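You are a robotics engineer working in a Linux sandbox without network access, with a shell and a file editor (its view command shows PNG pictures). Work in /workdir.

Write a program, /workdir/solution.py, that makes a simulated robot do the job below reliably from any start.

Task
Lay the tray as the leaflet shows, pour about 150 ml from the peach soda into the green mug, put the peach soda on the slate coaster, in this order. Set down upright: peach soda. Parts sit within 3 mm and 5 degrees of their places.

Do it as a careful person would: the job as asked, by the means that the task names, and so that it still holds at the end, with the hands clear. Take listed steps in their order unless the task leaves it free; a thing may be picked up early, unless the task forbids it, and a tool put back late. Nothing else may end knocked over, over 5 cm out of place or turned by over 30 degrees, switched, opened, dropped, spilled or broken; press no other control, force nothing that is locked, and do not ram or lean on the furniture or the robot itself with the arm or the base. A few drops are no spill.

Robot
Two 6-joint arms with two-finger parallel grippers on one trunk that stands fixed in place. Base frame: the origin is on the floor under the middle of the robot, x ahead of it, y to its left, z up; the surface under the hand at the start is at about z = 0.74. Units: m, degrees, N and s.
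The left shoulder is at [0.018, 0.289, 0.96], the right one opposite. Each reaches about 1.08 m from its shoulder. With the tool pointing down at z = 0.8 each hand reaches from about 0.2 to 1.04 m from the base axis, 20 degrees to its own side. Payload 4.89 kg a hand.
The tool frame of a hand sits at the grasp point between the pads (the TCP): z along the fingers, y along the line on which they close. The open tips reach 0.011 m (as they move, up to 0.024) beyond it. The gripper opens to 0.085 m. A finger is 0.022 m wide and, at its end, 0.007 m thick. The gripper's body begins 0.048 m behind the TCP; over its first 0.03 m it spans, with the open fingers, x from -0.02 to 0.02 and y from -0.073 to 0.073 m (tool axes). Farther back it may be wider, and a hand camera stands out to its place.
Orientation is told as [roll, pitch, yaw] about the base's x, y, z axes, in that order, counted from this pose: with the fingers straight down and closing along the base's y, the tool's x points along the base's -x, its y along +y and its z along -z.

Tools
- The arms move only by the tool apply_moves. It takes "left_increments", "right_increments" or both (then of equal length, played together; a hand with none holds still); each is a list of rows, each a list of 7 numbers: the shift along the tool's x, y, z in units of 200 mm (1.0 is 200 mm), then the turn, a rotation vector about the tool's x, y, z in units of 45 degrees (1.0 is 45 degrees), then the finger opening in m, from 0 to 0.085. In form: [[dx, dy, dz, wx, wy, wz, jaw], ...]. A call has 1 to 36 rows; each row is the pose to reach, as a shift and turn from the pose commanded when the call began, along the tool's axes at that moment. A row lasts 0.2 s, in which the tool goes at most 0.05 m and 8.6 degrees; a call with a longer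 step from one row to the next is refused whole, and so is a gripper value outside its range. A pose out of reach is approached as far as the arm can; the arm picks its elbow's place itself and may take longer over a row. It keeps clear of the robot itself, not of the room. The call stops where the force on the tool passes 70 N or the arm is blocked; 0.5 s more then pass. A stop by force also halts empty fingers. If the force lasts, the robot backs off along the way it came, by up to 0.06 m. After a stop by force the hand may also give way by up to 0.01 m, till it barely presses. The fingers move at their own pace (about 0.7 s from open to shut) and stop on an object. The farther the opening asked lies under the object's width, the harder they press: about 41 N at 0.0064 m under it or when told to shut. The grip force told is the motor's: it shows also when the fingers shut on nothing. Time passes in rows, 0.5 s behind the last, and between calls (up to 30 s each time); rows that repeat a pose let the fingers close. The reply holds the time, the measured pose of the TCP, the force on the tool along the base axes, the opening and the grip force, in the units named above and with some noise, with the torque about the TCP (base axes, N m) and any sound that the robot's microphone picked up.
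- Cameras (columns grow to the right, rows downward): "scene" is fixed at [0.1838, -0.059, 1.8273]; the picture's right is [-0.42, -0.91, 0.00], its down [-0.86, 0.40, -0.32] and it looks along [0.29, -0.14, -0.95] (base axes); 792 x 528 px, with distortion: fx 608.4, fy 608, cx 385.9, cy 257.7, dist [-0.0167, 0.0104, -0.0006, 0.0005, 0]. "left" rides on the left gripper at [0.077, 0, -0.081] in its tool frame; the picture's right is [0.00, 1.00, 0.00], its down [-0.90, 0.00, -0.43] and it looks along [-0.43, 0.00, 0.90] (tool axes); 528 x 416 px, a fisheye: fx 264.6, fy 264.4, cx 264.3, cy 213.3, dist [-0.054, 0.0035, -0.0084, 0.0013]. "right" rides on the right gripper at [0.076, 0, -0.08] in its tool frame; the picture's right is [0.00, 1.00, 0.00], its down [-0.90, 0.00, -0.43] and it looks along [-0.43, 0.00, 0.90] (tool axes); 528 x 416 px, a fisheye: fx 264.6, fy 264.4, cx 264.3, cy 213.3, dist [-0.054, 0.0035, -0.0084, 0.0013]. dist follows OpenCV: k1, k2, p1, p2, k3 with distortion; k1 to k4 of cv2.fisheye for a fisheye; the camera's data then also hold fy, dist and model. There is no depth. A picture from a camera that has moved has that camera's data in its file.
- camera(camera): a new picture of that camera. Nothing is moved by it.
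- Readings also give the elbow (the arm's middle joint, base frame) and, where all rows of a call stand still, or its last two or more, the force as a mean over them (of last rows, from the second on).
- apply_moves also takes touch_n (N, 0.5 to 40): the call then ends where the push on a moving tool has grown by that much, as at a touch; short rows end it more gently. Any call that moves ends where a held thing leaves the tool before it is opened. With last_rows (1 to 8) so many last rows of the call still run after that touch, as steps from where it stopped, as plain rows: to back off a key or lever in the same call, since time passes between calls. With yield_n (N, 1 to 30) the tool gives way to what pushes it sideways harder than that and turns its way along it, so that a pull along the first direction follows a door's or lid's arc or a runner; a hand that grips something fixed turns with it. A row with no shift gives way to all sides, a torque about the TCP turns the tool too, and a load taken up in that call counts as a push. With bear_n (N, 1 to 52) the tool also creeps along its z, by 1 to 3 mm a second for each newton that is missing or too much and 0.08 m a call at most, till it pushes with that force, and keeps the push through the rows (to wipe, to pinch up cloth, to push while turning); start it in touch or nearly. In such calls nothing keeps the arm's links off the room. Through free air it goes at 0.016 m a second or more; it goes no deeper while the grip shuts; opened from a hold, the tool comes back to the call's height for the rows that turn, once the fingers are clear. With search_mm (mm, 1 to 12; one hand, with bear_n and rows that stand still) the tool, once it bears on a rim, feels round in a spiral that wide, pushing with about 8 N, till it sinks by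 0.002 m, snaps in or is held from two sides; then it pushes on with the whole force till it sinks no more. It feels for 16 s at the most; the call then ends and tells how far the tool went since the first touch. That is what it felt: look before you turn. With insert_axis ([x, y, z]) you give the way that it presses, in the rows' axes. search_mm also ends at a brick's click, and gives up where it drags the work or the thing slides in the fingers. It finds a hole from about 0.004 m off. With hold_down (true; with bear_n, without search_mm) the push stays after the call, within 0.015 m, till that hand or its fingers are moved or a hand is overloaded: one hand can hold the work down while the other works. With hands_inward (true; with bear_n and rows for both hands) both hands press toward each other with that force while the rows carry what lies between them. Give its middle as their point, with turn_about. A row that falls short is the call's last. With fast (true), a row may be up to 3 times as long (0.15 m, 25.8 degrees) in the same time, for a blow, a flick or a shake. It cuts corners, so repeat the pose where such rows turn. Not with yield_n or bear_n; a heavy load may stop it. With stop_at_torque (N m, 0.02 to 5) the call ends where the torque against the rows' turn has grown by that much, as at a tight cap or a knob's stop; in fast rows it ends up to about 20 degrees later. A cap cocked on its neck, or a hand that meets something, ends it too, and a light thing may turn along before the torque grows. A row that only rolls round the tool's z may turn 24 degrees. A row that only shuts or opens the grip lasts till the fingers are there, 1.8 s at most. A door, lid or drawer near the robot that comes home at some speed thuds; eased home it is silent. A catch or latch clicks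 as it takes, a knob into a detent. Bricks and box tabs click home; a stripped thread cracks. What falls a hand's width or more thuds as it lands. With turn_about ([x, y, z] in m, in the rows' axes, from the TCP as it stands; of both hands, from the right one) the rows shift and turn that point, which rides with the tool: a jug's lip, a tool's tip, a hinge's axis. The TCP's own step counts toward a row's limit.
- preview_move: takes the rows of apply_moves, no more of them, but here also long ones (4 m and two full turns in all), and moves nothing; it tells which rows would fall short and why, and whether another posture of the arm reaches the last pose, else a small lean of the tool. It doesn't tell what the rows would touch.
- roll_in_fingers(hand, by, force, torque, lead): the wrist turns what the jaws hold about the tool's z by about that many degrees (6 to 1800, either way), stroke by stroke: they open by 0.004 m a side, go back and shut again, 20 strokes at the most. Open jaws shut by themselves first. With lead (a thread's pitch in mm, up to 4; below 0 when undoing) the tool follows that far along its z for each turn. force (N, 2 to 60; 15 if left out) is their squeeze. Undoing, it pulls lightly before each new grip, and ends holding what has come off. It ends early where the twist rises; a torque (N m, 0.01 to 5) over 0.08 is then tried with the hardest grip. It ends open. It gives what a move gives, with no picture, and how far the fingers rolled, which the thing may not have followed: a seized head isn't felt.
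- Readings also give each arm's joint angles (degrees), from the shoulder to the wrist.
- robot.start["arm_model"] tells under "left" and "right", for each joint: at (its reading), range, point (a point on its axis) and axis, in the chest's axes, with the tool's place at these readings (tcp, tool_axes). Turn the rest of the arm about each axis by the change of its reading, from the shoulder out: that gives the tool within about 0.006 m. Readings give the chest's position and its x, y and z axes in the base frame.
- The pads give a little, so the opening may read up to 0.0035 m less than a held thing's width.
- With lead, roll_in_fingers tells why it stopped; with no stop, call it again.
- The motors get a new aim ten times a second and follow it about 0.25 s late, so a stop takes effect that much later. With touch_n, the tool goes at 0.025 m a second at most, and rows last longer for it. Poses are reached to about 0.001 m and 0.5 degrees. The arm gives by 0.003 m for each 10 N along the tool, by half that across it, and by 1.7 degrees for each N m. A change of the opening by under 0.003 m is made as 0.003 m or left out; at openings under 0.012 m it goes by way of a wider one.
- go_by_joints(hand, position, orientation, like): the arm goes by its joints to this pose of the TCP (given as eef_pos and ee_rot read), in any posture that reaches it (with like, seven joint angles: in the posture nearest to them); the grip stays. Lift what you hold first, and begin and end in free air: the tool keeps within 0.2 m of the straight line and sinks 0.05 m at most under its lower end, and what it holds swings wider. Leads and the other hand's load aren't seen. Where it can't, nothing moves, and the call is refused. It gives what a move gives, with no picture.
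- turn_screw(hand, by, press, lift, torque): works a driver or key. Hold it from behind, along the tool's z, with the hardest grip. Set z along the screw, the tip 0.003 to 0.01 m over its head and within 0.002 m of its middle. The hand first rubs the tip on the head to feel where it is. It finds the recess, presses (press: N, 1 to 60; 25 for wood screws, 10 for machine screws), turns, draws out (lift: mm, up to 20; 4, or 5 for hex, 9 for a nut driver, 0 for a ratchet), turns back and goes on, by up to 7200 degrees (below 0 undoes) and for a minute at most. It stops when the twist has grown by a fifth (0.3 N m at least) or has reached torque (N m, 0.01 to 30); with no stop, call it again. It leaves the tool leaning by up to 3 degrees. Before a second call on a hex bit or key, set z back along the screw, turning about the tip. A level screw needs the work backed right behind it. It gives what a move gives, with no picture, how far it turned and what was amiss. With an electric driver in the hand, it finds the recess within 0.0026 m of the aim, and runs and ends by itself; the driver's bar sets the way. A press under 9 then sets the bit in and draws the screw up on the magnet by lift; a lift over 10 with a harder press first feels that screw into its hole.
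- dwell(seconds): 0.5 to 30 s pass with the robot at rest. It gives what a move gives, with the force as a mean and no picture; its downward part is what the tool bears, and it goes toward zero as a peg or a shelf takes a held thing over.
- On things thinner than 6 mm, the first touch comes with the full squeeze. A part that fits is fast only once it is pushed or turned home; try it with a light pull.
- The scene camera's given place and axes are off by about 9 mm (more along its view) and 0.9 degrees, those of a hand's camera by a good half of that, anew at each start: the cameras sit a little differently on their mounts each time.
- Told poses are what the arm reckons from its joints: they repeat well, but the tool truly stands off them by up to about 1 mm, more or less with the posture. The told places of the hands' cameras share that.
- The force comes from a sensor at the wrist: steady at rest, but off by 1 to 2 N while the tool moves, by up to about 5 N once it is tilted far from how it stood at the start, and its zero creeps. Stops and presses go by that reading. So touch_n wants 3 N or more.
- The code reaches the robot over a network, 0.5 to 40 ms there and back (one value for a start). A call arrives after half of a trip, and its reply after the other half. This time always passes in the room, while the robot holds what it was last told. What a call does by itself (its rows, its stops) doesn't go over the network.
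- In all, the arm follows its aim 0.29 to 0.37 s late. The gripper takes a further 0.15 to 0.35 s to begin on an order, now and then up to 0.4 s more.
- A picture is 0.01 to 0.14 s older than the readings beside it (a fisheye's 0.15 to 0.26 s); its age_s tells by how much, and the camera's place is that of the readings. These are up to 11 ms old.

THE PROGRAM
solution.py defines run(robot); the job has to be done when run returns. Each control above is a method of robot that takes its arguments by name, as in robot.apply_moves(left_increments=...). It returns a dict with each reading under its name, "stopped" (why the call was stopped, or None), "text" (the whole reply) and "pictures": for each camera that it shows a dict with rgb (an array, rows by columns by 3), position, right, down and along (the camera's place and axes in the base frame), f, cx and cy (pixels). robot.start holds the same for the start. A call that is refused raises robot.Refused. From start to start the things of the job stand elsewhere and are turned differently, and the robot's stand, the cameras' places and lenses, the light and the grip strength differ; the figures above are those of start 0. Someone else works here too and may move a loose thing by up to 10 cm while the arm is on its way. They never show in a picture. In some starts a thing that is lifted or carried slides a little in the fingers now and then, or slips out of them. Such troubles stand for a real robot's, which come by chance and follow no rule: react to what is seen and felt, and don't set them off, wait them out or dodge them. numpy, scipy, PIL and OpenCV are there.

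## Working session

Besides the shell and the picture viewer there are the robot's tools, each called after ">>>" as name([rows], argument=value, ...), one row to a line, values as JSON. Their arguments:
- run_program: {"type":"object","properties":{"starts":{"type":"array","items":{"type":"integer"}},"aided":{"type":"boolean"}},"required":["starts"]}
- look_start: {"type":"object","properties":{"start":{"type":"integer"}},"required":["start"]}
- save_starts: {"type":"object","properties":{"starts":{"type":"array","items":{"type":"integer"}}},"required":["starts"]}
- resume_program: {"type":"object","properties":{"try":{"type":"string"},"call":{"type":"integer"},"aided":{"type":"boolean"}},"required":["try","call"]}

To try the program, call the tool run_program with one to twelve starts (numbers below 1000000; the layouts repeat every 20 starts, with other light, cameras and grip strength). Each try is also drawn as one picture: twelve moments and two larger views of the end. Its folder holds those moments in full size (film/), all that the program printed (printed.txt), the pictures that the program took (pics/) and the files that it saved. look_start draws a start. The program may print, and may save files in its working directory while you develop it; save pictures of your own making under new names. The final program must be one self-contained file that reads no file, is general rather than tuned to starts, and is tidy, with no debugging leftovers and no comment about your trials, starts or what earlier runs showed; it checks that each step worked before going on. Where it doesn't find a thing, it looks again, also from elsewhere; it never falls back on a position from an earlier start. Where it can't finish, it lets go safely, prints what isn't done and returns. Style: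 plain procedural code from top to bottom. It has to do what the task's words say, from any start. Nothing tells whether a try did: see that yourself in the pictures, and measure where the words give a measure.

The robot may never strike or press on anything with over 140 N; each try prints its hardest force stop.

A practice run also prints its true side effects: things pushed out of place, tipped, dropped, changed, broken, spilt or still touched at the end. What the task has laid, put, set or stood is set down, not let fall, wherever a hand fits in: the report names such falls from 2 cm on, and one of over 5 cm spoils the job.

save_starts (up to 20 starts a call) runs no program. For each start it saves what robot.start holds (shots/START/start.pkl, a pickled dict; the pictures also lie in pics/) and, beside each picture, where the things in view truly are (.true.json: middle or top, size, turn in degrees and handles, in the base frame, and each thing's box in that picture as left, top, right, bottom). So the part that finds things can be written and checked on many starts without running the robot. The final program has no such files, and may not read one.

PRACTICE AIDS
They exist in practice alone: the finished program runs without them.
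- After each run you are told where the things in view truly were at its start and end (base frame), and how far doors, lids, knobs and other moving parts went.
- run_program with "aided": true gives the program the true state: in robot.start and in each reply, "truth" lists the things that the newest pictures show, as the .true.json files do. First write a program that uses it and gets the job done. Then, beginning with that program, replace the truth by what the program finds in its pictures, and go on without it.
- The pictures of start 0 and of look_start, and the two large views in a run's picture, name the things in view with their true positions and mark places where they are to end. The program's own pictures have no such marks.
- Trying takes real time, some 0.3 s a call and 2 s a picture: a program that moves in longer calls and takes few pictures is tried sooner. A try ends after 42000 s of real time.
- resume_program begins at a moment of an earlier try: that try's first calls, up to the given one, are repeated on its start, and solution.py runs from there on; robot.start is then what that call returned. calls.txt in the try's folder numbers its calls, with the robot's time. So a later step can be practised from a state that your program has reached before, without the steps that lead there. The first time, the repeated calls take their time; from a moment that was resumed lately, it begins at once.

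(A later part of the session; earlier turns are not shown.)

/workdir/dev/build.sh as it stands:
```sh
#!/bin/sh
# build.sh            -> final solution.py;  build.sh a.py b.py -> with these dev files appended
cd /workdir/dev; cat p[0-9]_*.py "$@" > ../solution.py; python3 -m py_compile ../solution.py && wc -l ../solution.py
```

```bash
cd /workdir/dev && sed -n 1,330p p7_lay.py
```

```text
# ---------------------------------------------------------------- choosing a grip

# For each kind: its width in the jaws; the openings before and in the grip; the height of the pinch on
# it and the pinch's distance from the fingertips; how deep it sinks into its seat, and how much of that
# may seem to be missing; the hand's yaws relative to it; the turns that make no difference to it; the
# leans of the hand to choose from; whether it is a stick.
Grip = namedtuple("Grip", "width wide tight height depth seat play yaws turns leans stick", defaults=[False])
ALL_ROUND, FROM_ABOVE, STEEP_LEAN = tuple(range(0, 360, 15)), (0, 15, 30), 33
GRIPS = {"saucer": Grip(0.078, WIDE, 0.073, 0.012, 0.006, 0.005, 0.002, ALL_ROUND, ALL_ROUND, (0, 15)),
         "mug": Grip(0.0735, WIDE, 0.067, 0.078, 0.018, 0.012, 0.005, (165, 180, 195), (0,), FROM_ABOVE),
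         "pot": Grip(0.062, WIDE, 0.056, 0.037, 0.015, 0.012, 0.005, ALL_ROUND, ALL_ROUND, FROM_ABOVE),
         "lime": Grip(0.0067, 0.035, 0.0063, 0.014, 0.009, 0.024, 0.006, (0, 180), (0, 180), FROM_ABOVE),
         "lid": Grip(0.016, 0.045, 0.011, 0.025, 0.008, 0.008, 0.005, ALL_ROUND, ALL_ROUND, (0, 15)),
         "straw": Grip(0.008, 0.035, 0.003, 0.147, 0.018, 0.026, 0.012, ALL_ROUND, ALL_ROUND, FROM_ABOVE, True),
         "stirrer": Grip(0.018, 0.04, 0.013, 0.132, 0.015, 0.026, 0.012, ALL_ROUND, ALL_ROUND, FROM_ABOVE, True),
         "pick": Grip(0.015, 0.04, 0.010, 0.084, 0.012, 0.026, 0.012, ALL_ROUND, ALL_ROUND, FROM_ABOVE, True),
         "bottle": Grip(0.0575, WIDE, 0.051, 0.088, 0.015, 0.0, 0.015, ALL_ROUND, ALL_ROUND, (65,))}
SHAFT_GRIP = GRIPS["straw"]._replace(wide=0.03)
# A mug on its side is first stood on its saucer anyhow. A lime on its face is pinched by its edge.
LYING_MUG_GRIP = GRIPS["mug"]._replace(tight=0.06, height=0.075, depth=0.01, turns=ALL_ROUND, leans=(45, 35),
                                       yaws=[yaw for yaw in ALL_ROUND if abs(wrap(yaw, 180)) <= 60])
FLAT_LIME_GRIP = Grip(0.048, 0.064, 0.047, -0.019, -0.01, 0.024, 0.006, (90, 270), (0, 180), (35,))
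ROLLED_LIME_GRIP = GRIPS["lime"]._replace(leans=sorted(range(-60, 61, 15), key=abs))
# Lean and yaw, in a lying stick's axes, of the grips from which the hand can stand it up.
LYING_GRIPS = ((45, [0]), (55, [0]), (65, [0]), (75, [0]), (-65, [180]), (-75, [180]))
BASES = {"mug": ("left saucer", SAUCER_FLOOR * UP), "pot": ("right saucer", SAUCER_FLOOR * UP),
         "lime": ("mug", MUG_RIM * X + MUG_HEIGHT * UP), "lid": ("pot", (POT_HEIGHT - LID_PLUG) * UP),
         "bottle": ("coaster", COASTER_HEIGHT * UP)}


def grip_of(name):
    """How a thing is gripped, given how it stands or lies."""
    place = state["things"][name]
    if name == "lime" and tilt_of(place) > 8:
        return FLAT_LIME_GRIP if abs(place[1][2, 1]) > 0.7 else ROLLED_LIME_GRIP
    return LYING_MUG_GRIP if name == "mug" and is_lying(place) else GRIPS[kind_of(name)]


def goal_of(name):
    """The place where a thing is to end."""
    things = state["things"]
    tray = things["tray"]
    if name in RECESSES:
        return combined(tray, (np.r_[RECESSES[name], RECESS_FLOOR], np.eye(3)))
    if name in SOCKETS:
        return combined(tray, (np.r_[SOCKETS[name], SOCKET_FLOOR], np.eye(3)))
    base, offset = BASES[name]
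    point = (things[base][0] + goal_of(base)[0]) / 2 if base in RECESSES else things[base][0]
    return point + tray[1] @ offset, tray[1] @ turn(UP, 90.0 * (name == "mug"))


def grip_poses(hand, grip, place, yaws, lean):
    """Poses in which a hand grips a thing at a place, for yaws and a lean counted in the thing's own axes.

    A lying stick is pinched with the pads' lower corners.
    """
    point, axes = place
    pinch = point + (grip.height + 0.008 * abs(np.sin(np.radians(lean))) * (grip.depth < 0.01)) * axes[:, 2]
    if tilt_of(place) < 8:
        axes = turn(UP, bearing(axes[:, 0]))
    tools = axes @ turn(UP, yaws) @ turn(Y, -lean) @ FINGERS_DOWN
    down = axes[:, 0] @ tools[0]
    corner = 0.011 * np.sign(down[0].round(3)) * X - grip.width / 2 * down
    from_tip = corner if grip.stick and is_lying(place) else -grip.depth * UP
    return facing_poses(hand, np.array([pose_of(pinch - tool @ (fingertip(grip.width) * UP + from_tip), tool)
                                        for tool in tools]))


def way_out(name, poses):
    """The shift that takes open fingers well clear of a thing."""
    return 0.125 * UP - 0.03 * tool_axes(poses)[..., 2] if name == "bottle" else 0.085 * UP


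def seats_of(name, poses):
    """A thing itself and what it sits on: the fingers clear these by the way it is gripped."""
    seats = {"mug": ["left saucer"], "pot": ["right saucer"], "lime": ["dish", "mug"], "lid": ["pot"]}.get(name, [])
    tops = [state["things"][seat][0][2] + POSTS[kind_of(seat)][0][3] for seat in seats]
    return name, *(seat for seat, top in zip(seats, tops) if poses[:, 2].max() > top)


def grip_costs(hand, name, poses):
    return awkwardness(hand, poses, grip_of(name).wide, seats_of(name, poses), way_out(name, poses))


def slant_costs(poses):
    """To keep off the table, the fingers have to come from above and close about level."""
    _, askew, upward = tool_axes(poses)[:, 2].T
    return np.interp(np.abs(askew), [0.25, 0.42, 0.43], [0, 10, 100]) + 100 * (upward > -0.4)


def plan_grip(name, place, blocked=()):
    """The cost, hand, lean and yaw that suit best both to take a thing and to set it down."""
    grip, options = grip_of(name), []
    ways = LYING_GRIPS if grip.stick and is_lying(place) else [(lean, grip.yaws) for lean in grip.leans]
    for hand in HANDS:
        for lean, yaws in ways:
            poses = grip_poses(hand, grip, place, yaws, lean)
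            setting = grip_costs(hand, name, grip_poses(hand, grip, goal_of(name), ALL_ROUND, lean))
            for yaw, pose, cost in zip(yaws, poses, grip_costs(hand, name, poses) + slant_costs(poses)):
                cost += min(setting[(yaw + spin) % 360 // 15] for spin in grip.turns)
                cost += 10 * sum(abs(wrap(pose[3] - bad[3], 180)) + 2 * abs(pose[4] - bad[4]) < 35 for bad in blocked)
                cost += 0.12 * abs(abs(lean) - ways[0][0]) + 4 * (name == "bottle" and hand == "left")
                options.append((cost, hand, lean, yaw))
    return min(options)


# ---------------------------------------------------------------- finding what has fallen

def middle_of(name, place):
    """The middle of a stick or of the lying mug; the origin of any other thing."""
    length = MUG_HEIGHT if name == "mug" and is_lying(place) else STICK_LENGTH.get(name, 0.0)
    return place[0] + length / 2 * place[1][:, 2]


def laid_down(name, middle, along):
    """The place of a lying stick, with its x downward."""
    left = unit(np.cross(UP, along))
    return middle - STICK_LENGTH[name] / 2 * along, np.stack([np.cross(left, along), left, along], 1)


def shaft_of(name, place):
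    return np.linspace(place[0], 2 * middle_of(name, place) - place[0])


def lies_on_table(name, place):
    return middle_of(name, place)[2] < TABLE + 0.0105


def toppled_guesses(name, views, middle, span):
    """Places where the colours in the views suit the mug on its side or the lime on its face."""
    guesses = []
    for level in (TABLE, TABLE + TRAY_FLOOR):
        for _, (point, _) in likely_places(f"lying {name}", views, level, middle, span, count=2):
            if name == "lime":
                guesses.append(with_slit((point + 0.0035 * UP, turn(X, 90)), views))
            else:
                guesses += [(point + 0.035 * UP - MUG_HEIGHT / 2 * axes[:, 2], axes)
                            for axes in turn(UP, np.arange(0, 360, 20.0)) @ turn(Y, -84)]
    return guesses


def fallen_guesses(name, views, middle, span):
    """Places where the colours in the views suit a thing that has fallen on the table or the tray."""
    guesses = toppled_guesses(name, views, middle, span) if f"lying {name}" in LOOKS else []
    for level in TABLE + LIME_RADIUS * (name == "lime") + np.array([0.0, TRAY_FLOOR, TRAY_WALL]):
        for _, (point, axes) in likely_places(kind_of(name), views, level, middle, span, count=3):
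            if name == "pick":
                guesses += [laid_down(name, point + 0.005 * UP - 0.038 * along, along)
                            for along in heading(bearing(axes[:, 0]) + np.arange(0, 360, 20))]
            elif name in STICK_LENGTH:
                guesses.append(laid_down(name, point + 0.005 * UP, axes[:, 0]))
            else:
                guesses.append(with_handle((point, axes), views)[0] if name == "mug" else (point, axes))
    return [guess for guess in guesses if is_free(name, guess)]


def fit_fallen(name, guess, views):
    """Fit a thing's outline at any height and slope. Returns the place and how well it fits."""
    if name in STICK_LENGTH and not is_lying(guess):
        return refined(name, guess, views)
    outline = OUTLINES[kind_of(name)]
    place, share = fit_outline(outline, guess, views, ANY_WAY, (9, 6, 4, 2.5), middle_of(name, guess))
    if name in STICK_LENGTH:
        middle, along = middle_of(name, place), place[1][:, 2]
        place = laid_down(name, middle, along)
        if lies_on_table(name, place):
            slope = (GRIPS[name].width / 2 - STICK_RADIUS) / GRIPS[name].height
            middle = np.r_[middle[:2], TABLE + STICK_RADIUS + slope * STICK_LENGTH[name] / 2]
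            place, share = refined(name, laid_down(name, middle, unit(heading(bearing(along)) + slope * UP)), views)
        shaft = shaft_of(name, place)
        share *= shaft[:, 2].min() > TABLE - 0.002
        share *= name != "straw" or colour_share(views, "steel", shaft[None])[0] > 0.2
    elif tilt_of(place) < 8:
        upright = place[0], turn(UP, bearing(place[1][:, 0]))
        place, share = fit_outline(outline, upright, views, ON_TABLE + np.diag([0, 0, 0.005, 0, 0, 0]))
    elif name == "mug":
        rolled = fit_outline(outline, with_handle(place, views)[0], views, ANY_WAY, (5, 2.5))
        place, share = rolled if rolled[1] > share - 0.08 else (place, share - 0.08)
    return place, share * is_free(name, (middle_of(name, place), place[1]))


def best_fallen(name, guesses, views, least):
    fits = sorted([fit_fallen(name, guess, views) for guess in guesses], key=lambda fit: -fit[1])
    return fits[0][0] if fits[0][1] > least else None


def views_round(point):
    """Views of a point from three sides, taken by the nearer hand."""
    hand = min(HANDS, key=lambda side: norm(point - arm_base(side)))
    return [look_down(hand, point - 0.035 * heading(yaw), yaw=yaw)
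            for yaw in arm_heading(hand, point) + np.array([-115, 0, 115])]


def find_fallen(hand, name, left_at):
    """Find a thing that has left a hand at a point, however it lies now."""
    things = state["things"]
    known = [things.pop(name), goal_of(name)]

    def found(seen):
        place = best_fallen(name, known + fallen_guesses(name, seen[-1:], *WHOLE_TABLE), seen[-1:], 0.5)
        if place:
            middle = middle_of(name, place)
            views = views_round(middle)
            place = best_fallen(name, [place, *known, *fallen_guesses(name, views, middle[:2], 0.2)], views, 0.56)
        if place and name == "lime" and min(norm(place[0] - point) for point, _ in known) > 0.01:
            place = with_slit(place, views)
        if place:
            things[name] = place
        return bool(place)

    look_around(name, found, [look_down(hand, left_at)])
    if name == "straw" and is_lying(things[name]):
        both_ways = things[name], laid_down(name, middle_of(name, things[name]), -things[name][1][:, 2])
        things[name] = min(both_ways, key=lambda place: norm(place[0] - left_at))


# ---------------------------------------------------------------- taking

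def follow_block(views):
    """Refine the block's place, and with it the places of the sticks in it."""
    things = state["things"]
    block, share = fit_outline(block_outline, things["block"], views, ON_TABLE / 5)
    if share > 0.5:
        for name in set(STICK_LENGTH) - set(state["taken"]):
            things[name] = combined(block, relative(things["block"], things[name]))
        things["block"] = block


def close_in(name, blocked):
    """Bring a hand up to a thing till two views in a row show it there. Returns the hand and its grip pose."""
    things = state["things"]
    for attempt in range(6):
        cost, hand, lean, yaw = plan_grip(name, things[name], blocked)
        grip, lying = grip_of(name), is_lying(things[name])
        if lying and (cost > (99 if attempt else 15) or (grip.stick and not lies_on_table(name, things[name]))):
            lay_in_the_open(name)
            continue
        if cost >= 100:
            raise RuntimeError(f"no hand can bring the {name} to its place")
        park(OTHER[hand])
        state["jaw"][hand], planned = grip.wide, things[name][0]
        pose = grip_poses(hand, grip, things[name], [yaw], lean)[0]
        travel(hand, shifted(pose, way_out(name, pose)), rest=3)
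        for nearer in (True, False):
            views = [take_view(hand)]
            if name in STICK_LENGTH and name not in state["taken"]:
                follow_block(views)
            if not still_there(name, views, 0.3 if lying else 0.55):
                if name in state["taken"]:
                    find_fallen(hand, name, planned)
                else:
                    find_again(hand, name, views)
                break
            if norm(things[name][0] - planned) > 0.02:
                break
            pose = grip_poses(hand, grip, things[name], [yaw], lean)[0]
            if not nearer:
                return hand, pose
            go(hand, [shifted(pose, way_out(name, pose) * 0.6)], rest=3)
    raise RuntimeError(f"the {name} could not be seen from close by")


def between_pads(hand, name):
    """A thing's place in the tool's axes once the pads have centred it."""
    point, axes = relative(measured(hand), state["things"][name])
    height, flat = grip_of(name).height, np.array([1.0, 0.0, 1.0])
    up = unit(axes[:, 2] * flat)
    left = unit(np.cross(up, axes[:, 0] if name in ("mug", "lime") else np.cross(Y, up)))
    return (point + height * axes[:, 2]) * flat - height * up, np.stack([np.cross(left, up), left, up], 1)


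def is_holding(hand):
    """Whether the jaws press on something of the width that they were shut for."""
    return reading(hand, "grip_force") > 0.6 and abs(reading(hand, "opening") - state["width"][hand]) < 0.0045


def squeeze(hand, name, grip):
    """Shut the jaws on a thing. The lime's grip is so light that the jaws may stop short of it at first."""
    set_jaw(hand, grip.tight)
    for _ in range(12):
        if name != "lime" or reading(hand, "grip_force") > 1.4:
            return
        set_jaw(hand, grip.width + 0.007)
        set_jaw(hand, grip.tight)


def grasp(hand, name, grip, pose):
    """Feel down to a grip pose, shut the jaws and lift. Returns whether the hand has got the thing."""
    state["width"][hand] = grip.width
    for _ in range(2):
        touched = move(hand, [shifted(pose, way_out(name, pose) / 2), pose], step=0.005, touch_n=6)
        short = measured(hand)[0][2] - pose[2]
        if not touched or short < 0.003:
            go(hand, [shifted(pose, (short + 0.001) * UP) if touched else pose], rest=1)
            squeeze(hand, name, grip)
            break
    if is_holding(hand):
        state["load"][hand] = name, between_pads(hand, name)
        if name not in state["taken"]:
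            state["vacated"].append(state["things"][name][0])
        state["taken"][name] = pose
        go(hand, [shifted(pose, (0.02 + grip.seat) * UP)], step=0.012)
        return True
    set_jaw(hand, grip.wide)
    go(hand, [shifted(pose, way_out(name, pose))], step=0.02)
    return False


def take(name):
    """Grip a thing and lift it clear. Returns the hand that holds it."""
    blocked = []
    for _ in range(4):
        hand, pose = close_in(name, blocked)
        if grasp(hand, name, grip_of(name), pose):
            return hand
        blocked.append(pose)
    raise RuntimeError(f"the {name} could not be gripped")


def side_pinches(hand, name, grip, place):
    """Poses in which a hand can pick a lying thing up just to move it, and their costs."""
    leans = [(yaw, sign * lean) for lean in range(45, 136, 15) for sign, yaw in ((1, 0), (-1, 180))]
    if name == "lime":
        ways = [(grip._replace(height=-0.008, depth=0.003), (place[0], place[1] @ roll), grip.yaws, 90)
                for roll in turn(Y, np.arange(0, 360, 20))]
    elif name == "mug":
        ways = [(grip, place, yaw + np.arange(-60, 61, 15) if abs(lean) > 45 else grip.yaws, lean)
                for yaw, lean in leans]
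    else:
        ways = [(grip._replace(height=height), place, [yaw], lean)
```

```bash
cd /workdir/dev && sed -n 331,640p p7_lay.py
```

```text
                for height in np.arange(0.008, GRIPS[name].height - 0.025, 0.005) for yaw, lean in leans]
    poses = np.concatenate([grip_poses(hand, *way) for way in ways])
    costs = [awkwardness(hand, poses, jaw, [name], way_out(name, poses)) for jaw in (grip.width + 0.004, grip.wide)]
    return poses, np.max(costs, 0) + slant_costs(poses) + 60 * norm(poses[:, :2] - middle_of(name, place)[:2])


def open_places(name):
    """Level places for a lying thing about the spots from which things were taken, the handiest first."""
    axes, posts = state["things"][name][1], posts_in_room([name])

    def room(points):
        return (cdist(points[:, :2], posts[:, :2]) - posts[:, 3]).min(1)

    own, level = (axes[:, 1], UP) if name == "lime" else (axes[:, 2], X + Y)
    axes = Rotation.from_rotvec(np.cross(own, unit(own * level))).as_matrix() @ axes
    height, needed = {"lime": (0.0035, 0.045), "mug": (0.036, 0.065)}.get(name, (STICK_RADIUS, 0.025))
    rings = [np.r_[point[:2], TABLE + height] + ring(0.025, 0) for point in state["vacated"]]
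    places = [(spots[np.argmax(room(spots))] - middle_of(name, (np.zeros(3), turned)), turned)
              for spots in rings for turned in turn(UP, np.arange(0, 360, 30)) @ axes]
    return sorted((place for place in places if room(shaft_of(name, place)).min() > needed),
                  key=lambda place: plan_grip(name, place)[0])


def lay_in_the_open(name):
    """Move a lying thing to where a hand has room to take it and stand it up."""
    grip, options = SHAFT_GRIP if name in STICK_LENGTH else grip_of(name), []
    here = {hand: side_pinches(hand, name, grip, state["things"][name]) for hand in HANDS}
    for place in open_places(name)[:8]:
        for hand, (poses, costs) in here.items():
            ends, end_costs = side_pinches(hand, name, grip, place)
            options += [(cost, hand, pose, end)
                        for cost, pose, end in zip(costs + end_costs, poses, ends) if cost < 100]
    if not options:
        raise RuntimeError(f"the {name} lies where no hand can take it")
    _, hand, pose, end = min(options, key=lambda option: option[0])
    park(OTHER[hand])
    state["jaw"][hand] = grip.wide
    travel(hand, shifted(pose, way_out(name, pose)))
    if grasp(hand, name, grip, pose):
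        travel(hand, shifted(end, 0.03 * UP))
        move(hand, [end], step=0.003, touch_n=3)
        let_go(hand)
    find_fallen(hand, name, state["things"][name][0])


def band_slide(view, place):
    """Roughly how far the held bottle's red band shows below where it is expected."""
    slides = np.arange(-0.01, 0.07, 0.002)
    band = near_edge((camera_pose(view)[0] - place[0]) @ place[1], BOTTLE_RADIUS, 0.0885, UP, ANY, 35)[:, 0]
    colours = sample(view["image"], project(view, place[0] + (band - slides[:, None, None] * UP) @ place[1].T))
    redness = np.clip(colours @ RED / (colours @ LIGHT + 0.05), 0, 0.4).mean(1)
    return slides[np.argmax(np.convolve(redness, np.ones(7), "same"))]


def follow_bottle(hand, view):
    """See whether the bottle has slid or turned between the pads."""
    place, closing, still = combined(view["tool"], state["load"][hand][1]), view["tool"][1][:, 1], np.zeros(3)
    (across, _, up), pivot = place[1].T, view["tool"][0] + 0.004 * view["tool"][1][:, 2]
    drift = 0.0005 + 0.1 * max(band_slide(view, place) - 0.004, 0.0)
    freedom = np.array([np.r_[0.004 * up, still], np.r_[0.001 * closing, still], np.r_[drift * across, still],
                        np.r_[still, 0.12 * closing], np.r_[still, 0.002 * across]]).T
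    seen, share = place, 0.0
    for angle in np.radians(sorted(range(-20, 21, 5), key=abs)):
        point, axes = nudged(place, np.r_[still, angle * closing], pivot)
        guess = point - band_slide(view, (point, axes)) * axes[:, 2], axes
        trial = fit_outline(held_bottle_outline, guess, [view], freedom, (8, 4, 2.5), pivot)
        seen, share = trial if trial[1] > share + 0.03 else (seen, share)
        if share > 0.8:
            break
    point, axes = relative(place, seen)
    if share > 0.4 and (abs(point[2]) > 0.003 or tilt_of((point, axes)) > 2.5):
        change = point * [1, 0, 1], turn(Y, np.degrees(np.arcsin(axes[0, 2])))
        state["load"][hand] = "bottle", combined(state["load"][hand][1], change)


def follow_slide(hand, view):
    """See whether a low thing has slid down in the fingers."""
    name, held = state["load"][hand]
    place, closing, still = combined(view["tool"], held), view["tool"][1][:, 1], np.zeros(3)
    freedom = np.array([np.r_[0.004 * UP, still], np.r_[0.001 * closing, still],
                        np.r_[still, 0.02 * closing * (name != "lime")], np.r_[still, 0.03 * UP * (name == "mug")]]).T
    height = grip_of(name).height
    pinch = place[0] + height * place[1][:, 2]
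    (point, axes), share = fit_outline(OUTLINES[kind_of(name)], place, [view], freedom, (12, 5, 2.5), pinch)
    slide = point + height * axes[:, 2] - pinch
    if share > 0.45 and slide[2] < -0.0015:
        state["load"][hand] = name, relative(view["tool"], (point - (slide @ closing) * closing, axes))


def check_load(hand):
    """Make sure that the hand still holds its thing, and see how. Returns the view that this took."""
    name, view = state["load"][hand][0], take_view(hand)
    if not is_holding(hand):
        raise RuntimeError(f"the {name} has slipped out of the fingers")
    if name == "bottle":
        follow_bottle(hand, view)
    elif name not in ("lid", *STICK_LENGTH):
        follow_slide(hand, view)
    return view


# ---------------------------------------------------------------- setting down

def pose_for(hand, goal, yaw):
    """The pose near a yaw in which the hand has its load at a goal."""
    name, (point, axes) = state["load"][hand]
    pose = pose_of(goal[0], goal[1] @ axes.T)
    pose[3] = yaw + wrap(pose[3] - yaw, 360 / len(grip_of(name).turns))
    return shifted(pose, -tool_axes(pose) @ point)


def best_yaw(hand, goal):
    name = state["load"][hand][0]
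    poses = facing_poses(hand, np.array([pose_for(hand, goal, yaw) for yaw in grip_of(name).turns]))
    return poses[np.argmin(grip_costs(hand, name, poses) + np.abs(poses[:, 3] - current_pose(hand)[3]) / 300), 3]


def base_is_there(base, views):
    """Refine the tray's place, or see that the coaster, which the bottle partly hides, has not been moved."""
    things = state["things"]
    before, there = things[base], still_there(base, views, 0.3)
    if base == "coaster" and norm(things[base][0] - before[0]) < 0.012:
        things[base] = before
    return there


def check_seat(hand, name, views):
    """Refine the place where a thing is to go. Returns False if that has been moved away."""
    base = "coaster" if name == "bottle" else "tray"
    if base == "tray" and abs(current_pose(hand)[4]) > STEEP_LEAN:
        return True  # a hand that leans so far sees too little of the tray
    if not base_is_there(base, views):
        find_again(hand, base, views)
        return False
    if name == "lime":
        still_there("mug", views)
    return True


def lower(hand, pose, leeway):
    """Lower the load till it touches, and dab round that spot till it sinks into its seat. Returns whether it did."""
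    name = state["load"][hand][0]
    grip, deepest = grip_of(name), -0.002 if name == "lime" else -0.008
    over = np.r_[pose[:2], measured(hand)[0][2], pose[3:]]
    move(hand, [over, shifted(pose, (grip.seat + 0.005) * UP)], step=0.004, touch_n=4)
    for count in range(24 if name in STICK_LENGTH else 8):
        aim = shifted(pose, 0.0013 * leeway * np.sqrt(count) * heading(137.5 * count))
        if count:
            clear = max(measured(hand)[0][2] - pose[2], grip.seat) + 0.004
            go(hand, [np.r_[measured(hand)[0][:2], pose[2] + clear, pose[3:]], shifted(aim, clear * UP)])
        move(hand, [shifted(aim, deepest * UP)], step=0.002, touch_n=4)
        if not is_holding(hand):
            raise RuntimeError(f"the {name} has slipped out of the fingers")
        if measured(hand)[0][2] - pose[2] < leeway * grip.play:
            return True
    return False


def let_go(hand):
    """Open the fingers where the load stands and draw them clear."""
    name, held = state["load"].pop(hand)
    place = combined(measured(hand), held)
    set_jaw(hand, grip_of(name).wide)
    state["things"][name] = place
    pose = current_pose(hand)
    go(hand, [shifted(pose, way_out(name, pose))], step=0.025, rest=3)


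def put_back(hand):
    """Set what a hand holds down where it was taken from."""
    name = state["load"][hand][0]
    pose = pose_for(hand, state["things"][name], state["taken"][name][3])
    park(OTHER[hand])
    travel(hand, shifted(pose, (grip_of(name).seat + 0.025) * UP))
    lower(hand, pose, 1.4)
    let_go(hand)


def set_down(hand):
    """Carry the load to its place, seat it there and let go. Returns False where it does not go in."""
    name = state["load"][hand][0]
    above = (grip_of(name).seat + 0.025) * UP
    for leeway in (1.0, 1.2, 1.4):
        yaw = best_yaw(hand, goal_of(name))
        park(OTHER[hand])
        travel(hand, shifted(pose_for(hand, goal_of(name), yaw), above), rest=3)
        if check_seat(hand, name, [check_load(hand)]):
            pose = pose_for(hand, goal_of(name), yaw)
            if lower(hand, pose, leeway):
                let_go(hand)
                point, axes = state["things"][name]
                state["things"][name] = np.r_[point[:2], goal_of(name)[0][2]], turn(UP, bearing(axes[:, 0]))
                return True
            go(hand, [shifted(pose, above)], step=0.02)
    return False


def misplacement(hand, name):
    """Look how far a thing that was set down is from its place, in parts of what is allowed."""
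    things, pose, goal = state["things"], current_pose(hand), goal_of(name)[0]
    if name == "bottle":
        views = [look_down(hand, goal, 1.05)]
    elif abs(pose[4]) > STEEP_LEAN or norm(pose[:2] - goal[:2]) > 0.03:
        views = [look_down(hand, goal, goal[2] + STICK_LENGTH.get(name, 0.05) + 0.08)]
    else:
        views = [take_view(hand)]
    base_is_there("coaster" if name == "bottle" else "tray", views)
    if name in STICK_LENGTH:
        things[name] = goal_of(name)
    if not still_there(name, views, 0.4 if name == "bottle" else 0.55):
        find_fallen(hand, name, goal)
    place = relative(goal_of(name), things[name])
    turned = abs(wrap(bearing(place[1][:, 0]), 360 / len(GRIPS[name].turns))) if name in ("mug", "lime") else 0.0
    off = norm(np.r_[middle_of(name, place)[:2], place[0][2]]) / (0.007 if name == "bottle" else 0.003)
    return max(off, turned / 5, tilt_of(place) / 7)


def centre_between_jaws(hand, name, along, higher=0.0):
    """Line a thing up in its seat by shutting the jaws on it along a bearing."""
    grip, yaw = GRIPS[name], current_pose(hand)[3]
    poses = grip_poses(hand, grip._replace(height=grip.height + higher), goal_of(name), ALL_ROUND, 0)
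    costs = grip_costs(hand, name, poses)
    pose = poses[np.argmin(costs + np.abs(wrap(poses[:, 3] + 90 - along, 180)) / 5 + np.abs(poses[:, 3] - yaw) / 200)]
    if costs.min() < 100:
        state["jaw"][hand] = grip.wide
        travel(hand, shifted(pose, 0.07 * UP), rest=3)
        if not move(hand, [pose], step=0.005, touch_n=5):
            set_jaw(hand, grip.width - 0.002)
            set_jaw(hand, grip.width + 0.004)
            set_jaw(hand, grip.wide)
        go(hand, [shifted(pose, 0.06 * UP)], step=0.02, rest=3)


def straighten(hand, name):
    """Stand a stick that leans in its socket upright, or centre the lid along with the pot under it."""
    things = state["things"]
    if name in STICK_LENGTH:
        centre_between_jaws(hand, name, bearing(things[name][1][:, 2]))
        return
    for along in (0, 90):
        centre_between_jaws(hand, "pot", along)
    for part in ("pot", "lid"):
        things[part] = goal_of(part)


def lid_is_down(hand):
    """Feel for the top of the lid's knob with the shut fingers."""
    pose = pose_at(goal_of("lid")[0] + (LID_HEIGHT + fingertip(0.0)) * UP, current_pose(hand)[3])
    state["jaw"][hand] = 0.0
    travel(hand, shifted(pose, 0.02 * UP), rest=3)
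    move(hand, [shifted(pose, -0.005 * UP)], step=0.0015, touch_n=3)
    rise = measured(hand)[0][2] - pose[2]
    go(hand, [shifted(pose, 0.07 * UP)], step=0.02)
    set_jaw(hand, WIDE)
    return rise < 0.002


def seat_lid(hand):
    """Where the lid sits cocked on the rim, pinch its knob upright so that it drops in. Returns whether it is down."""
    for along in (0, 90, 45, 135) * 2:
        if lid_is_down(hand):
            return True
        centre_between_jaws(hand, "lid", along, LID_PLUG)
    return lid_is_down(hand)


def settle(hand, name):
    """The misplacement of a thing that was set down, once a cocked lid or a leaning stick has been put right."""
    if name == "lid" and not seat_lid(hand):
        return np.inf
    error = misplacement(hand, name)
    for _ in range(8):
        if name in ("lid", *STICK_LENGTH) and 0.65 < error < 2:
            straighten(hand, name)
            error = misplacement(hand, name)
    return error


def bring(name):
    """Take a thing to its place, and again where it does not sit well."""
    for allowed in (0.42 if name in RECESSES else 0.6, 0.7, 0.85, 1.0):
        hand = next(iter(state["load"]), None) or take(name)
        if not set_down(hand):
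            put_back(hand)
        elif settle(hand, name) < (1.0 if name in ("lid", *STICK_LENGTH) else allowed):
            state["laid"].add(name)
            return
    raise RuntimeError(f"the {name} does not go into its place")


def review(allowed):
    """Look over the light parts again and put them right. A stick may rock over well after it was let go."""
    for _ in range(8):
        all_well = True
        for name in ("lime", "straw", "stirrer", "pick", "lid"):
            hand = min(HANDS, key=lambda side: norm(goal_of(name)[0] - arm_base(side)))
            error = misplacement(hand, name)
            if name != "lime" and allowed < error < 2:
                straighten(hand, name)
                error, all_well = settle(hand, name), False
            if error > 1.2:
                state["laid"].discard(name)
                despite_slips(bring, name)
                all_well = False
        if all_well:
            return
        wait(20)
    raise RuntimeError("a part does not stay at its place")
```

```bash
cd /workdir/dev && cat p8_pour.py p9_run.py; cat hooks.py dry.py dropper.py x10.py
```

```text
# ---------------------------------------------------------------- pouring

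WANTED_ML, MUG_FLOOR, FOAM_SECONDS = 150.0, 0.01, 10.0
# The bottle's lip by its tilt: how far it stays short of the mug's middle, and how high over the rim.
LIP_TILTS = (0, 30, 50, 65, 75, 85, 95)
LIP_SHORT = (0.06, 0.025, 0.006, 0.006, 0.006, 0.006, 0.008)
LIP_HIGH = (0.23, 0.16, 0.09, 0.046, 0.03, 0.021, 0.018)
SAFE_TILT, FIRST_TILT, LAST_TILT, ML_PER_DEGREE = 55.0, 66.0, 105.0, 18.0


def mug_radius(height):
    return np.interp(height, [MUG_FLOOR, MUG_HEIGHT], [0.0284, 0.0339])


def wall_blueness(view, heights):
    """How blue the mug's far wall looks along rings at these heights, away from the lime."""
    mug = state["things"]["mug"][0]
    around = heading(bearing(mug - camera_pose(view)[0]) - SIDE[view["hand"]] * np.linspace(-20, 50, 29))
    wall = mug + mug_radius(heights)[:, None, None] * around + heights[:, None, None] * UP
    return sample(view["image"], project(view, wall)) @ [0.0, -0.55, 1.0]


def ml_in_mug(view, empty):
    """The amount in the mug, from the height up to which its wall looks bluer than in the empty mug.

    The stream and its drops are bluer too, so the least changed part of each ring counts.
    """
    heights = np.arange(0.002, 0.0855, 0.0005)
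    change = np.percentile(wall_blueness(view, heights) - wall_blueness(empty, heights), 30, axis=1)
    steps = [min(change[k - 8:k].mean(), np.median(change[:k]) + 0.04) - change[k + 1:k + 9].mean()
             for k in range(8, len(heights) - 8)]
    if max(steps) < 0.03:
        return 0.0
    wet_below = np.cumsum(np.clip(change / 0.04 - 1, -1, 1))[8:-8]
    k = 8 + int(np.argmax(steps + 0.0003 * wet_below))
    wet, dry = change[k - 8:k - 4].mean(), change[k + 5:k + 9].mean()
    level = heights[k - 6] + 0.0005 * (np.clip((change[k - 6:k + 7] - dry) / max(wet - dry, 0.01), 0, 1).sum() - 0.5)
    return max(1e6 * np.pi * mug_radius((level + MUG_FLOOR) / 2) ** 2 * (level - MUG_FLOOR), 1.0)


def pouring_poses(hand, yaw, tilts):
    """The poses in which the bottle is tilted so far toward yaw, its lip over the mug and beside the lime."""
    _, (point, axes) = state["load"][hand]
    aim = state["things"]["mug"][0] + MUG_HEIGHT * UP - 0.004 * SIDE[hand] * heading(yaw + 90)
    poses = []
    for tilt in tilts:
        lip = aim - np.interp(tilt, LIP_TILTS, LIP_SHORT) * heading(yaw) + np.interp(tilt, LIP_TILTS, LIP_HIGH) * UP
        pose = pose_of(lip, turn(UP, yaw) @ turn(Y, tilt) @ axes.T)
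        poses.append(shifted(pose, -tool_axes(pose) @ (point + axes @ [BOTTLE_MOUTH, 0.0, BOTTLE_HEIGHT])))
    return np.array(poses)


def tilt_bottle(hand, yaw, tilt, rest=0):
    start = tilt_of(combined(measured(hand), state["load"][hand][1]))
    tilts = np.linspace(start, tilt, 2 + int(abs(tilt - start) / 7))[1:]
    go(hand, pouring_poses(hand, yaw, tilts), step=0.049, swing=8.4, rest=rest)


def pouring_yaw(hand):
    def cost(yaw):
        poses = pouring_poses(hand, yaw, LIP_TILTS)
        return awkwardness(hand, poses, state["jaw"][hand], ["mug"], 0.0 * UP).max() + abs(abs(yaw) - 50) / 10
    return min(-SIDE[hand] * np.arange(20, 61, 5), key=cost)


def watch(watcher, point, busy):
    """Look at a point from its side with the free hand, clear of the other hand's busy poses."""
    side = SIDE[watcher]
    poses = np.array([pose_at(point + [ahead, side * aside, 1.3 * aside - 0.02], 0, 0, -side * 30)
                      for aside in np.arange(0.11, 0.2, 0.01) for ahead in (0.04, 0.07, 0.01)])
    room = clearance(watcher, poses, hand_balls(WIDE), other_poses=busy)
    return look_from(watcher, poses[np.argmax(np.minimum(room, 0.02) - (slack(watcher, poses) < 0))])


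def pour(hand, yaw, empty, tilt, poured):
    """Tilt the bottle on, watching the level, till the mug holds enough; then tilt back. Returns the last tilt."""
    tilt_bottle(hand, yaw, tilt)
    history = [(state["reply"]["t"] - 0.8, poured)] * 2
    while True:
        check_load(hand)
        seen = ml_in_mug(take_view(OTHER[hand]), empty)
        level_lost = poured > 0.6 * WANTED_ML and seen < poured - 20
        poured = np.clip(seen, poured - 3, poured + 35)
        history.append((state["reply"]["t"], poured))
        rate = max((poured - history[-3][1]) / (history[-1][0] - history[-3][0]), 0.0)
        missing = WANTED_ML + 1.5 - poured
        if missing <= 0.45 * rate or level_lost or tilt >= LAST_TILT or len(history) > 60:
            break
        wanted_rate = np.clip((missing - 1.1 * rate) / 1.5, 10, 20)
        tilt += np.clip(0.75 * rate / ML_PER_DEGREE + 0.5 * (wanted_rate ** 0.5 - rate ** 0.5), -1.5, 2.5)
        tilt_bottle(hand, yaw, tilt)
    tilt_bottle(hand, yaw, SAFE_TILT)
    return tilt


def held_by_the_middle(hand):
    check_load(hand)
    foot, axes = state["load"][hand][1]
    return -foot @ axes[:, 2] < GRIPS["bottle"].height + 0.012


def fetch(name):
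    """Bring the bottle to the mug. Where it slides far down on the way, set it back and take it anew."""
    for _ in range(4):
        hand = take(name)
        if held_by_the_middle(hand):
            yaw = pouring_yaw(hand)
            travel(hand, pouring_poses(hand, yaw, [0])[0], rest=2)
            if held_by_the_middle(hand):
                return hand, yaw
        put_back(hand)
    raise RuntimeError(f"the {name} keeps sliding in the fingers")


def serve(name):
    """Take the bottle and pour the wanted amount into the mug."""
    hand, yaw = fetch(name)
    watcher = OTHER[hand]
    view = watch(watcher, state["things"]["mug"][0] + MUG_HEIGHT * UP, pouring_poses(hand, yaw, LIP_TILTS))
    if not still_there("mug", [view], 0.4):
        raise RuntimeError("the mug is not under the bottle")
    try:
        tilt_bottle(hand, yaw, SAFE_TILT, rest=2)
        check_load(hand)
        tilt_bottle(hand, yaw, SAFE_TILT)
        empty, tilt, poured = take_view(watcher), FIRST_TILT, 0.0
        for _ in range(3):
            if poured < WANTED_ML - 15:
                tilt = pour(hand, yaw, empty, tilt, poured) - 3
                poured = ml_in_mug(take_view(watcher), empty)
            if poured < WANTED_ML - 15:
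                wait(FOAM_SECONDS)
                poured = ml_in_mug(take_view(watcher), empty)
    finally:
        if is_holding(hand):
            tilt_bottle(hand, yaw, 0)
    print(f"About {poured:.0f} ml are in the mug.")
    if poured < 0.7 * WANTED_ML:
        raise RuntimeError("too little soda came out of the bottle")
    park(watcher)


# ---------------------------------------------------------------- the job

def despite_slips(work, name):
    """Do some work with a thing. Where that slips out of the fingers, find it and begin again."""
    for _ in range(4):
        try:
            return work(name)
        except RuntimeError:
            emptied = [hand for hand in state["load"] if not is_holding(hand)]
            if not emptied:
                raise
        print(f"The {name} slipped out of the fingers.")
        state["load"].clear()
        find_fallen(emptied[0], name, measured(emptied[0])[0])
    raise RuntimeError(f"the {name} keeps slipping out of the fingers")


def run(robot):
    state.clear()
    state.update(robot=robot, reply=robot.start, things={}, load={}, width={}, taken={}, vacated=[], laid=set(),
                 jaw=dict.fromkeys(HANDS, WIDE), mount={hand: np.zeros(6) for hand in HANDS})
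    parts = "left saucer", "right saucer", "mug", "pot", "lime", "lid", "straw", "stirrer", "pick"
    steps = [(f"lay the {name}", despite_slips, bring, name) for name in parts]
    steps += [("check the tray", review, 0.68), ("pour the soda", despite_slips, serve, "bottle"),
              ("put the bottle on the coaster", despite_slips, bring, "bottle"), ("the last check", review, 0.8)]
    try:
        survey()
        while steps:
            _, work, *arguments = steps[0]
            work(*arguments)
            steps.pop(0)
        print("The tray is laid, the soda is poured and the bottle stands on the coaster.")
    except (RuntimeError, robot.Refused) as trouble:
        print(f"Stopped, as {trouble}. Not done: {', '.join(step[0] for step in steps)}.")
    try:
        for hand in list(state["load"]):
            put_back(hand)
        for hand in HANDS:
            park(hand)
    except (RuntimeError, robot.Refused) as trouble:
        print(f"The hands stay where they are, as {trouble}.")

# ======== dev hooks
import pickle, time, traceback
np.set_printoptions(precision=1,suppress=True,linewidth=200)
DEV={'n':0,'truth':None,'last':{}}
NM={'saucer':'cork saucer','pot':'olive pot','lid':'olive pot lid','mug':'green mug','lime':'lime slice','block':'straw block','coaster':'slate coaster','bottle':'peach soda','tray':'drinks tray','straw':'steel straw','stirrer':'stirrer','pick':'olive pick'}
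MID={'saucer':(0,0,.008),'pot':(0,0,.025),'lid':(0,0,.016),'mug':(.0175,0,.044),'lime':(0,0,0),'block':(0,0,.018),'coaster':(0,0,.004),'bottle':(0,0,.107),'tray':(0,0,.0205),'straw':(0,0,.08),'stirrer':(0,0,.0705),'pick':(0,0,.0465)}
def log(*a):
    with open('log.txt','a') as f: print(f"{state['reply'].get('t',0):6.1f}",*a,file=f)
def versus(name,place=None):
    k=kind_of(name); place=state['things'].get(name) if place is None else place
    if place is None: return 'none'
    if k not in NM: return f"{place[0]*1000}"
    c=place[0]+place[1]@MID[k]; L=[t for t in DEV['truth'] or [] if t['name']==NM[k] and 'centre' in t]
    s=f"{c*1000} tilt {tilt_of(place):.1f} yaw {bearing(place[1][:,0]):.1f}"
    if not L: return s
    t=min(L,key=lambda t:norm(t['centre']-c))
    return s+f" | err {(c-t['centre'])*1000} ttilt {t['tilt']}"+(f" tyaw {t['yaw']}" if k in('mug','lime') else '')
def wrapped(fn,after=None,before=None):
    f=globals()[fn]
    def g(*a,**k):
        if before: before(*a,**k)
        r=f(*a,**k)
        if after: after(r,*a,**k)
        return r
    globals()[fn]=g
def take_view(hand):
    r=state['robot'].camera(camera=hand); DEV['n']+=1; DEV['truth']=r.get('truth')
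    pickle.dump({'hand':hand,'picture':dict(r['pictures'][hand]),'reply':{k:v for k,v in state['reply'].items() if k not in('pictures','truth')},'truth':r.get('truth'),
                 'state':{k:v for k,v in state.items() if k not in('robot','reply')}},open(f"v{DEV['n']}.pkl",'wb'))
    log(f"view v{DEV['n']}",hand)
    for t in DEV['truth'] or []:
        if 'centre' in t and 'saucer' not in t['name'] and 'slat' not in t['name']:
            o=DEV['last'].get(t['name']); DEV['last'][t['name']]=np.array(t['centre'])
            if o is not None and norm(o-t['centre'])>0.004 and t['name'] not in [NM[kind_of(n)] for n in set(state['taken'])-state['laid']]+[DEV.get('cur')]: log('!!MOVED',t['name'],o*1000,t['centre'],t['tilt'])
    return make_view(hand,r['pictures'][hand])
def _mv(r,hand,corners,**k):
    DEV['truth']=state['reply'].get('truth')
    if hand in state['load']:
        n,held=state['load'][hand]; c=combined(measured(hand),held); c=c[0]+c[1]@MID[kind_of(n)]
        L=[t for t in DEV['truth'] or [] if t['name']==NM[kind_of(n)] and 'centre' in t]
        if L:
            t=min(L,key=lambda t:norm(t['centre']-c)); d=(t['centre']-measured(hand)[0])@measured(hand)[1]*1000
            if DEV.get('inhand',(0,))[0]==n and norm(d-DEV['inhand'][1])>1.9: log('!!SLID',n,d-DEV['inhand'][1],'ttilt',t['tilt'])
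            DEV['inhand']=n,d
    elif not state['load']: DEV.pop('inhand',0)
    snd=[l for l in state['reply']['text'].split('\n') if not l.startswith(('left_','right_','chest','t:','left joints','right joints'))and 'as much as was asked' not in l and l.strip()]
    if r or snd or 'touch_n' in k: log('  move',hand,'off',(measured(hand)[0]-corners[-1][:3])*1000,'F',reading(hand,'ft_force'),'TOUCH' if r and 'as much as' in r else '','!!'+' '.join(snd)[:300] if snd else '')
wrapped('move',_mv)
wrapped('fit_outline',lambda r,*a,**k:DEV.update(q=r[1]))
wrapped('set_jaw',lambda r,hand,o:log('  jaw',hand,round(o*1000,1),round(r*1000,1),'N',reading(hand,'grip_force')))
wrapped('calibrate',lambda r,hand,*a:log('calibrate',hand,state['mount'][hand]*1000,round(r[1],2)))
wrapped('spot',lambda r,name,*a,**k:log('spot',name,r,versus(name)))
wrapped('still_there',lambda r,name,*a,**k:log('  there' if r else '!!NOT there',name,f"q {DEV['q']:.2f}",versus(name)))
wrapped('plan_grip',lambda r,name,*a:len(a)>1 and log('plan',name,round(r[0]),r[1:]))
wrapped('search_outline',lambda r,*a,**k:DEV.update(q=r[1]))
wrapped('best_fallen',lambda r,name,g,v,l:log('!!fallen',name,len(v),versus(name,r) if r else None))
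wrapped('take',lambda r,name:DEV.update(cur=NM[kind_of(name)]))
wrapped('check_load',lambda r,hand,*a:log('  load',state['load'][hand][0],f"q {DEV['q']:.2f}",'d',(state['load'][hand][1][0]-DEV['held'])*1000,versus(state['load'][hand][0],combined(measured(hand),state['load'][hand][1]))),lambda hand,*a:DEV.update(held=state['load'][hand][1][0]))
wrapped('lower',lambda r,hand,pose,*a:log('  lower' if r else '!!lower failed',(measured(hand)[0]-pose[:3])*1000,pose[3:]))
wrapped('misplacement',lambda r,hand,name,*a:log('SITS' if r<.6 else '!!SITS NOT',name,round(r,2),(state['things'][name][0]-goal_of(name)[0])*1000,f"tilt {tilt_of(state['things'][name]):.1f}"))
wrapped('route',lambda r,hand,*a:log('  route',hand,len(r),'z',round(r[0][2],3),'to',r[-1]*[1000,1000,1000,1,1,1]))
wrapped('ml_in_mug',lambda r,*a:log('  ML',round(r,1),'real',round(time.time()-DEV['t0'])))
wrapped('tilt_bottle',lambda r,h,y,b,**k:log('  tilt',round(b,1),'real',round(time.time()-DEV['t0'])))
wrapped('lid_is_down',lambda r,h:log('  lid down' if r else '!!LID COCKED',versus('lid')))
wrapped('put_back',before=lambda h:log('!!put back'))
DEV['t0']=time.time()
_run=run
def run(robot):
    _run(robot); log('END')
def pour(hand,yaw,empty,tilt,poured): return tilt
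def ml_in_mug(view,empty): return 150.0

# ======== dev: let things fall on purpose during the carry
import os
RNG=np.random.default_rng(int.from_bytes(os.urandom(4),'little'))
class Dropper:
    def __init__(s,r): s.r=r; s.start=r.start; s.Refused=r.Refused
    def __getattr__(s,k): return getattr(s.r,k)
    def apply_moves(s,**k):
        for hand,(name,_) in state['load'].items():
            rows=k.get(hand+'_increments')
            if rows and DEV.get('carry') and name in DEV['drop']:
                DEV['drop'].remove(name); n=int(RNG.integers(0,min(max(len(rows)-5,1),9))); rows=[list(r) for r in rows[:n+4]]
                for r in rows[n:]: r[6]=min(r[6]+0.025,WIDE)
                log('!!DROPPING',name,n)
                r=s.r.apply_moves(**{hand+'_increments':rows}); r=dict(s.r.dwell(seconds=1.0)); r['stopped']='the held thing left the tool'; return r
        return s.r.apply_moves(**k)
wrapped('route',lambda *a:DEV.update(carry=True))
wrapped('move',lambda *a,**k:DEV.update(carry=False))
_run2=run
def run(robot):
    DEV['drop']=DROPS(); print('drops',DEV['drop']); _run2(Dropper(robot))

def DROPS(): return ['straw','stirrer','pick']
_ds=despite_slips
def despite_slips(work,name):
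    try: _ds(work,name)
    except RuntimeError as e:
        if name not in SOCKETS: raise
        log('!!FAILED',name,e); print('FAILED',name,e); DEV['failed']=1
        for hand in list(state['load']): put_back(hand)
_rv=review
def review(a):
    if not DEV.get('failed'): _rv(a)
wrapped('lay_in_the_open',before=lambda n:log('!!lay in the open',n))
```

```bash
cd /workdir/dev && ./build.sh hooks.py dry.py dropper.py x10.py; cat sl.sh
```

```text
2041 ../solution.py
#!/bin/bash
# sl.sh run from-regex to-regex : compact slice of a log
sed -n "/$2/,/$3/p" /workdir/runs/$1/log.txt | grep -v -E "route|slat|plan |fallen [a-z]+ 1 |there tray" | awk '$2=="view"{v=$3;next}{print v,$0}' | sed -E 's/ +/ /g; s/\[ /[/g; s/the commanded pose is now the measured one//' | cut -c1-${4:-150}
```

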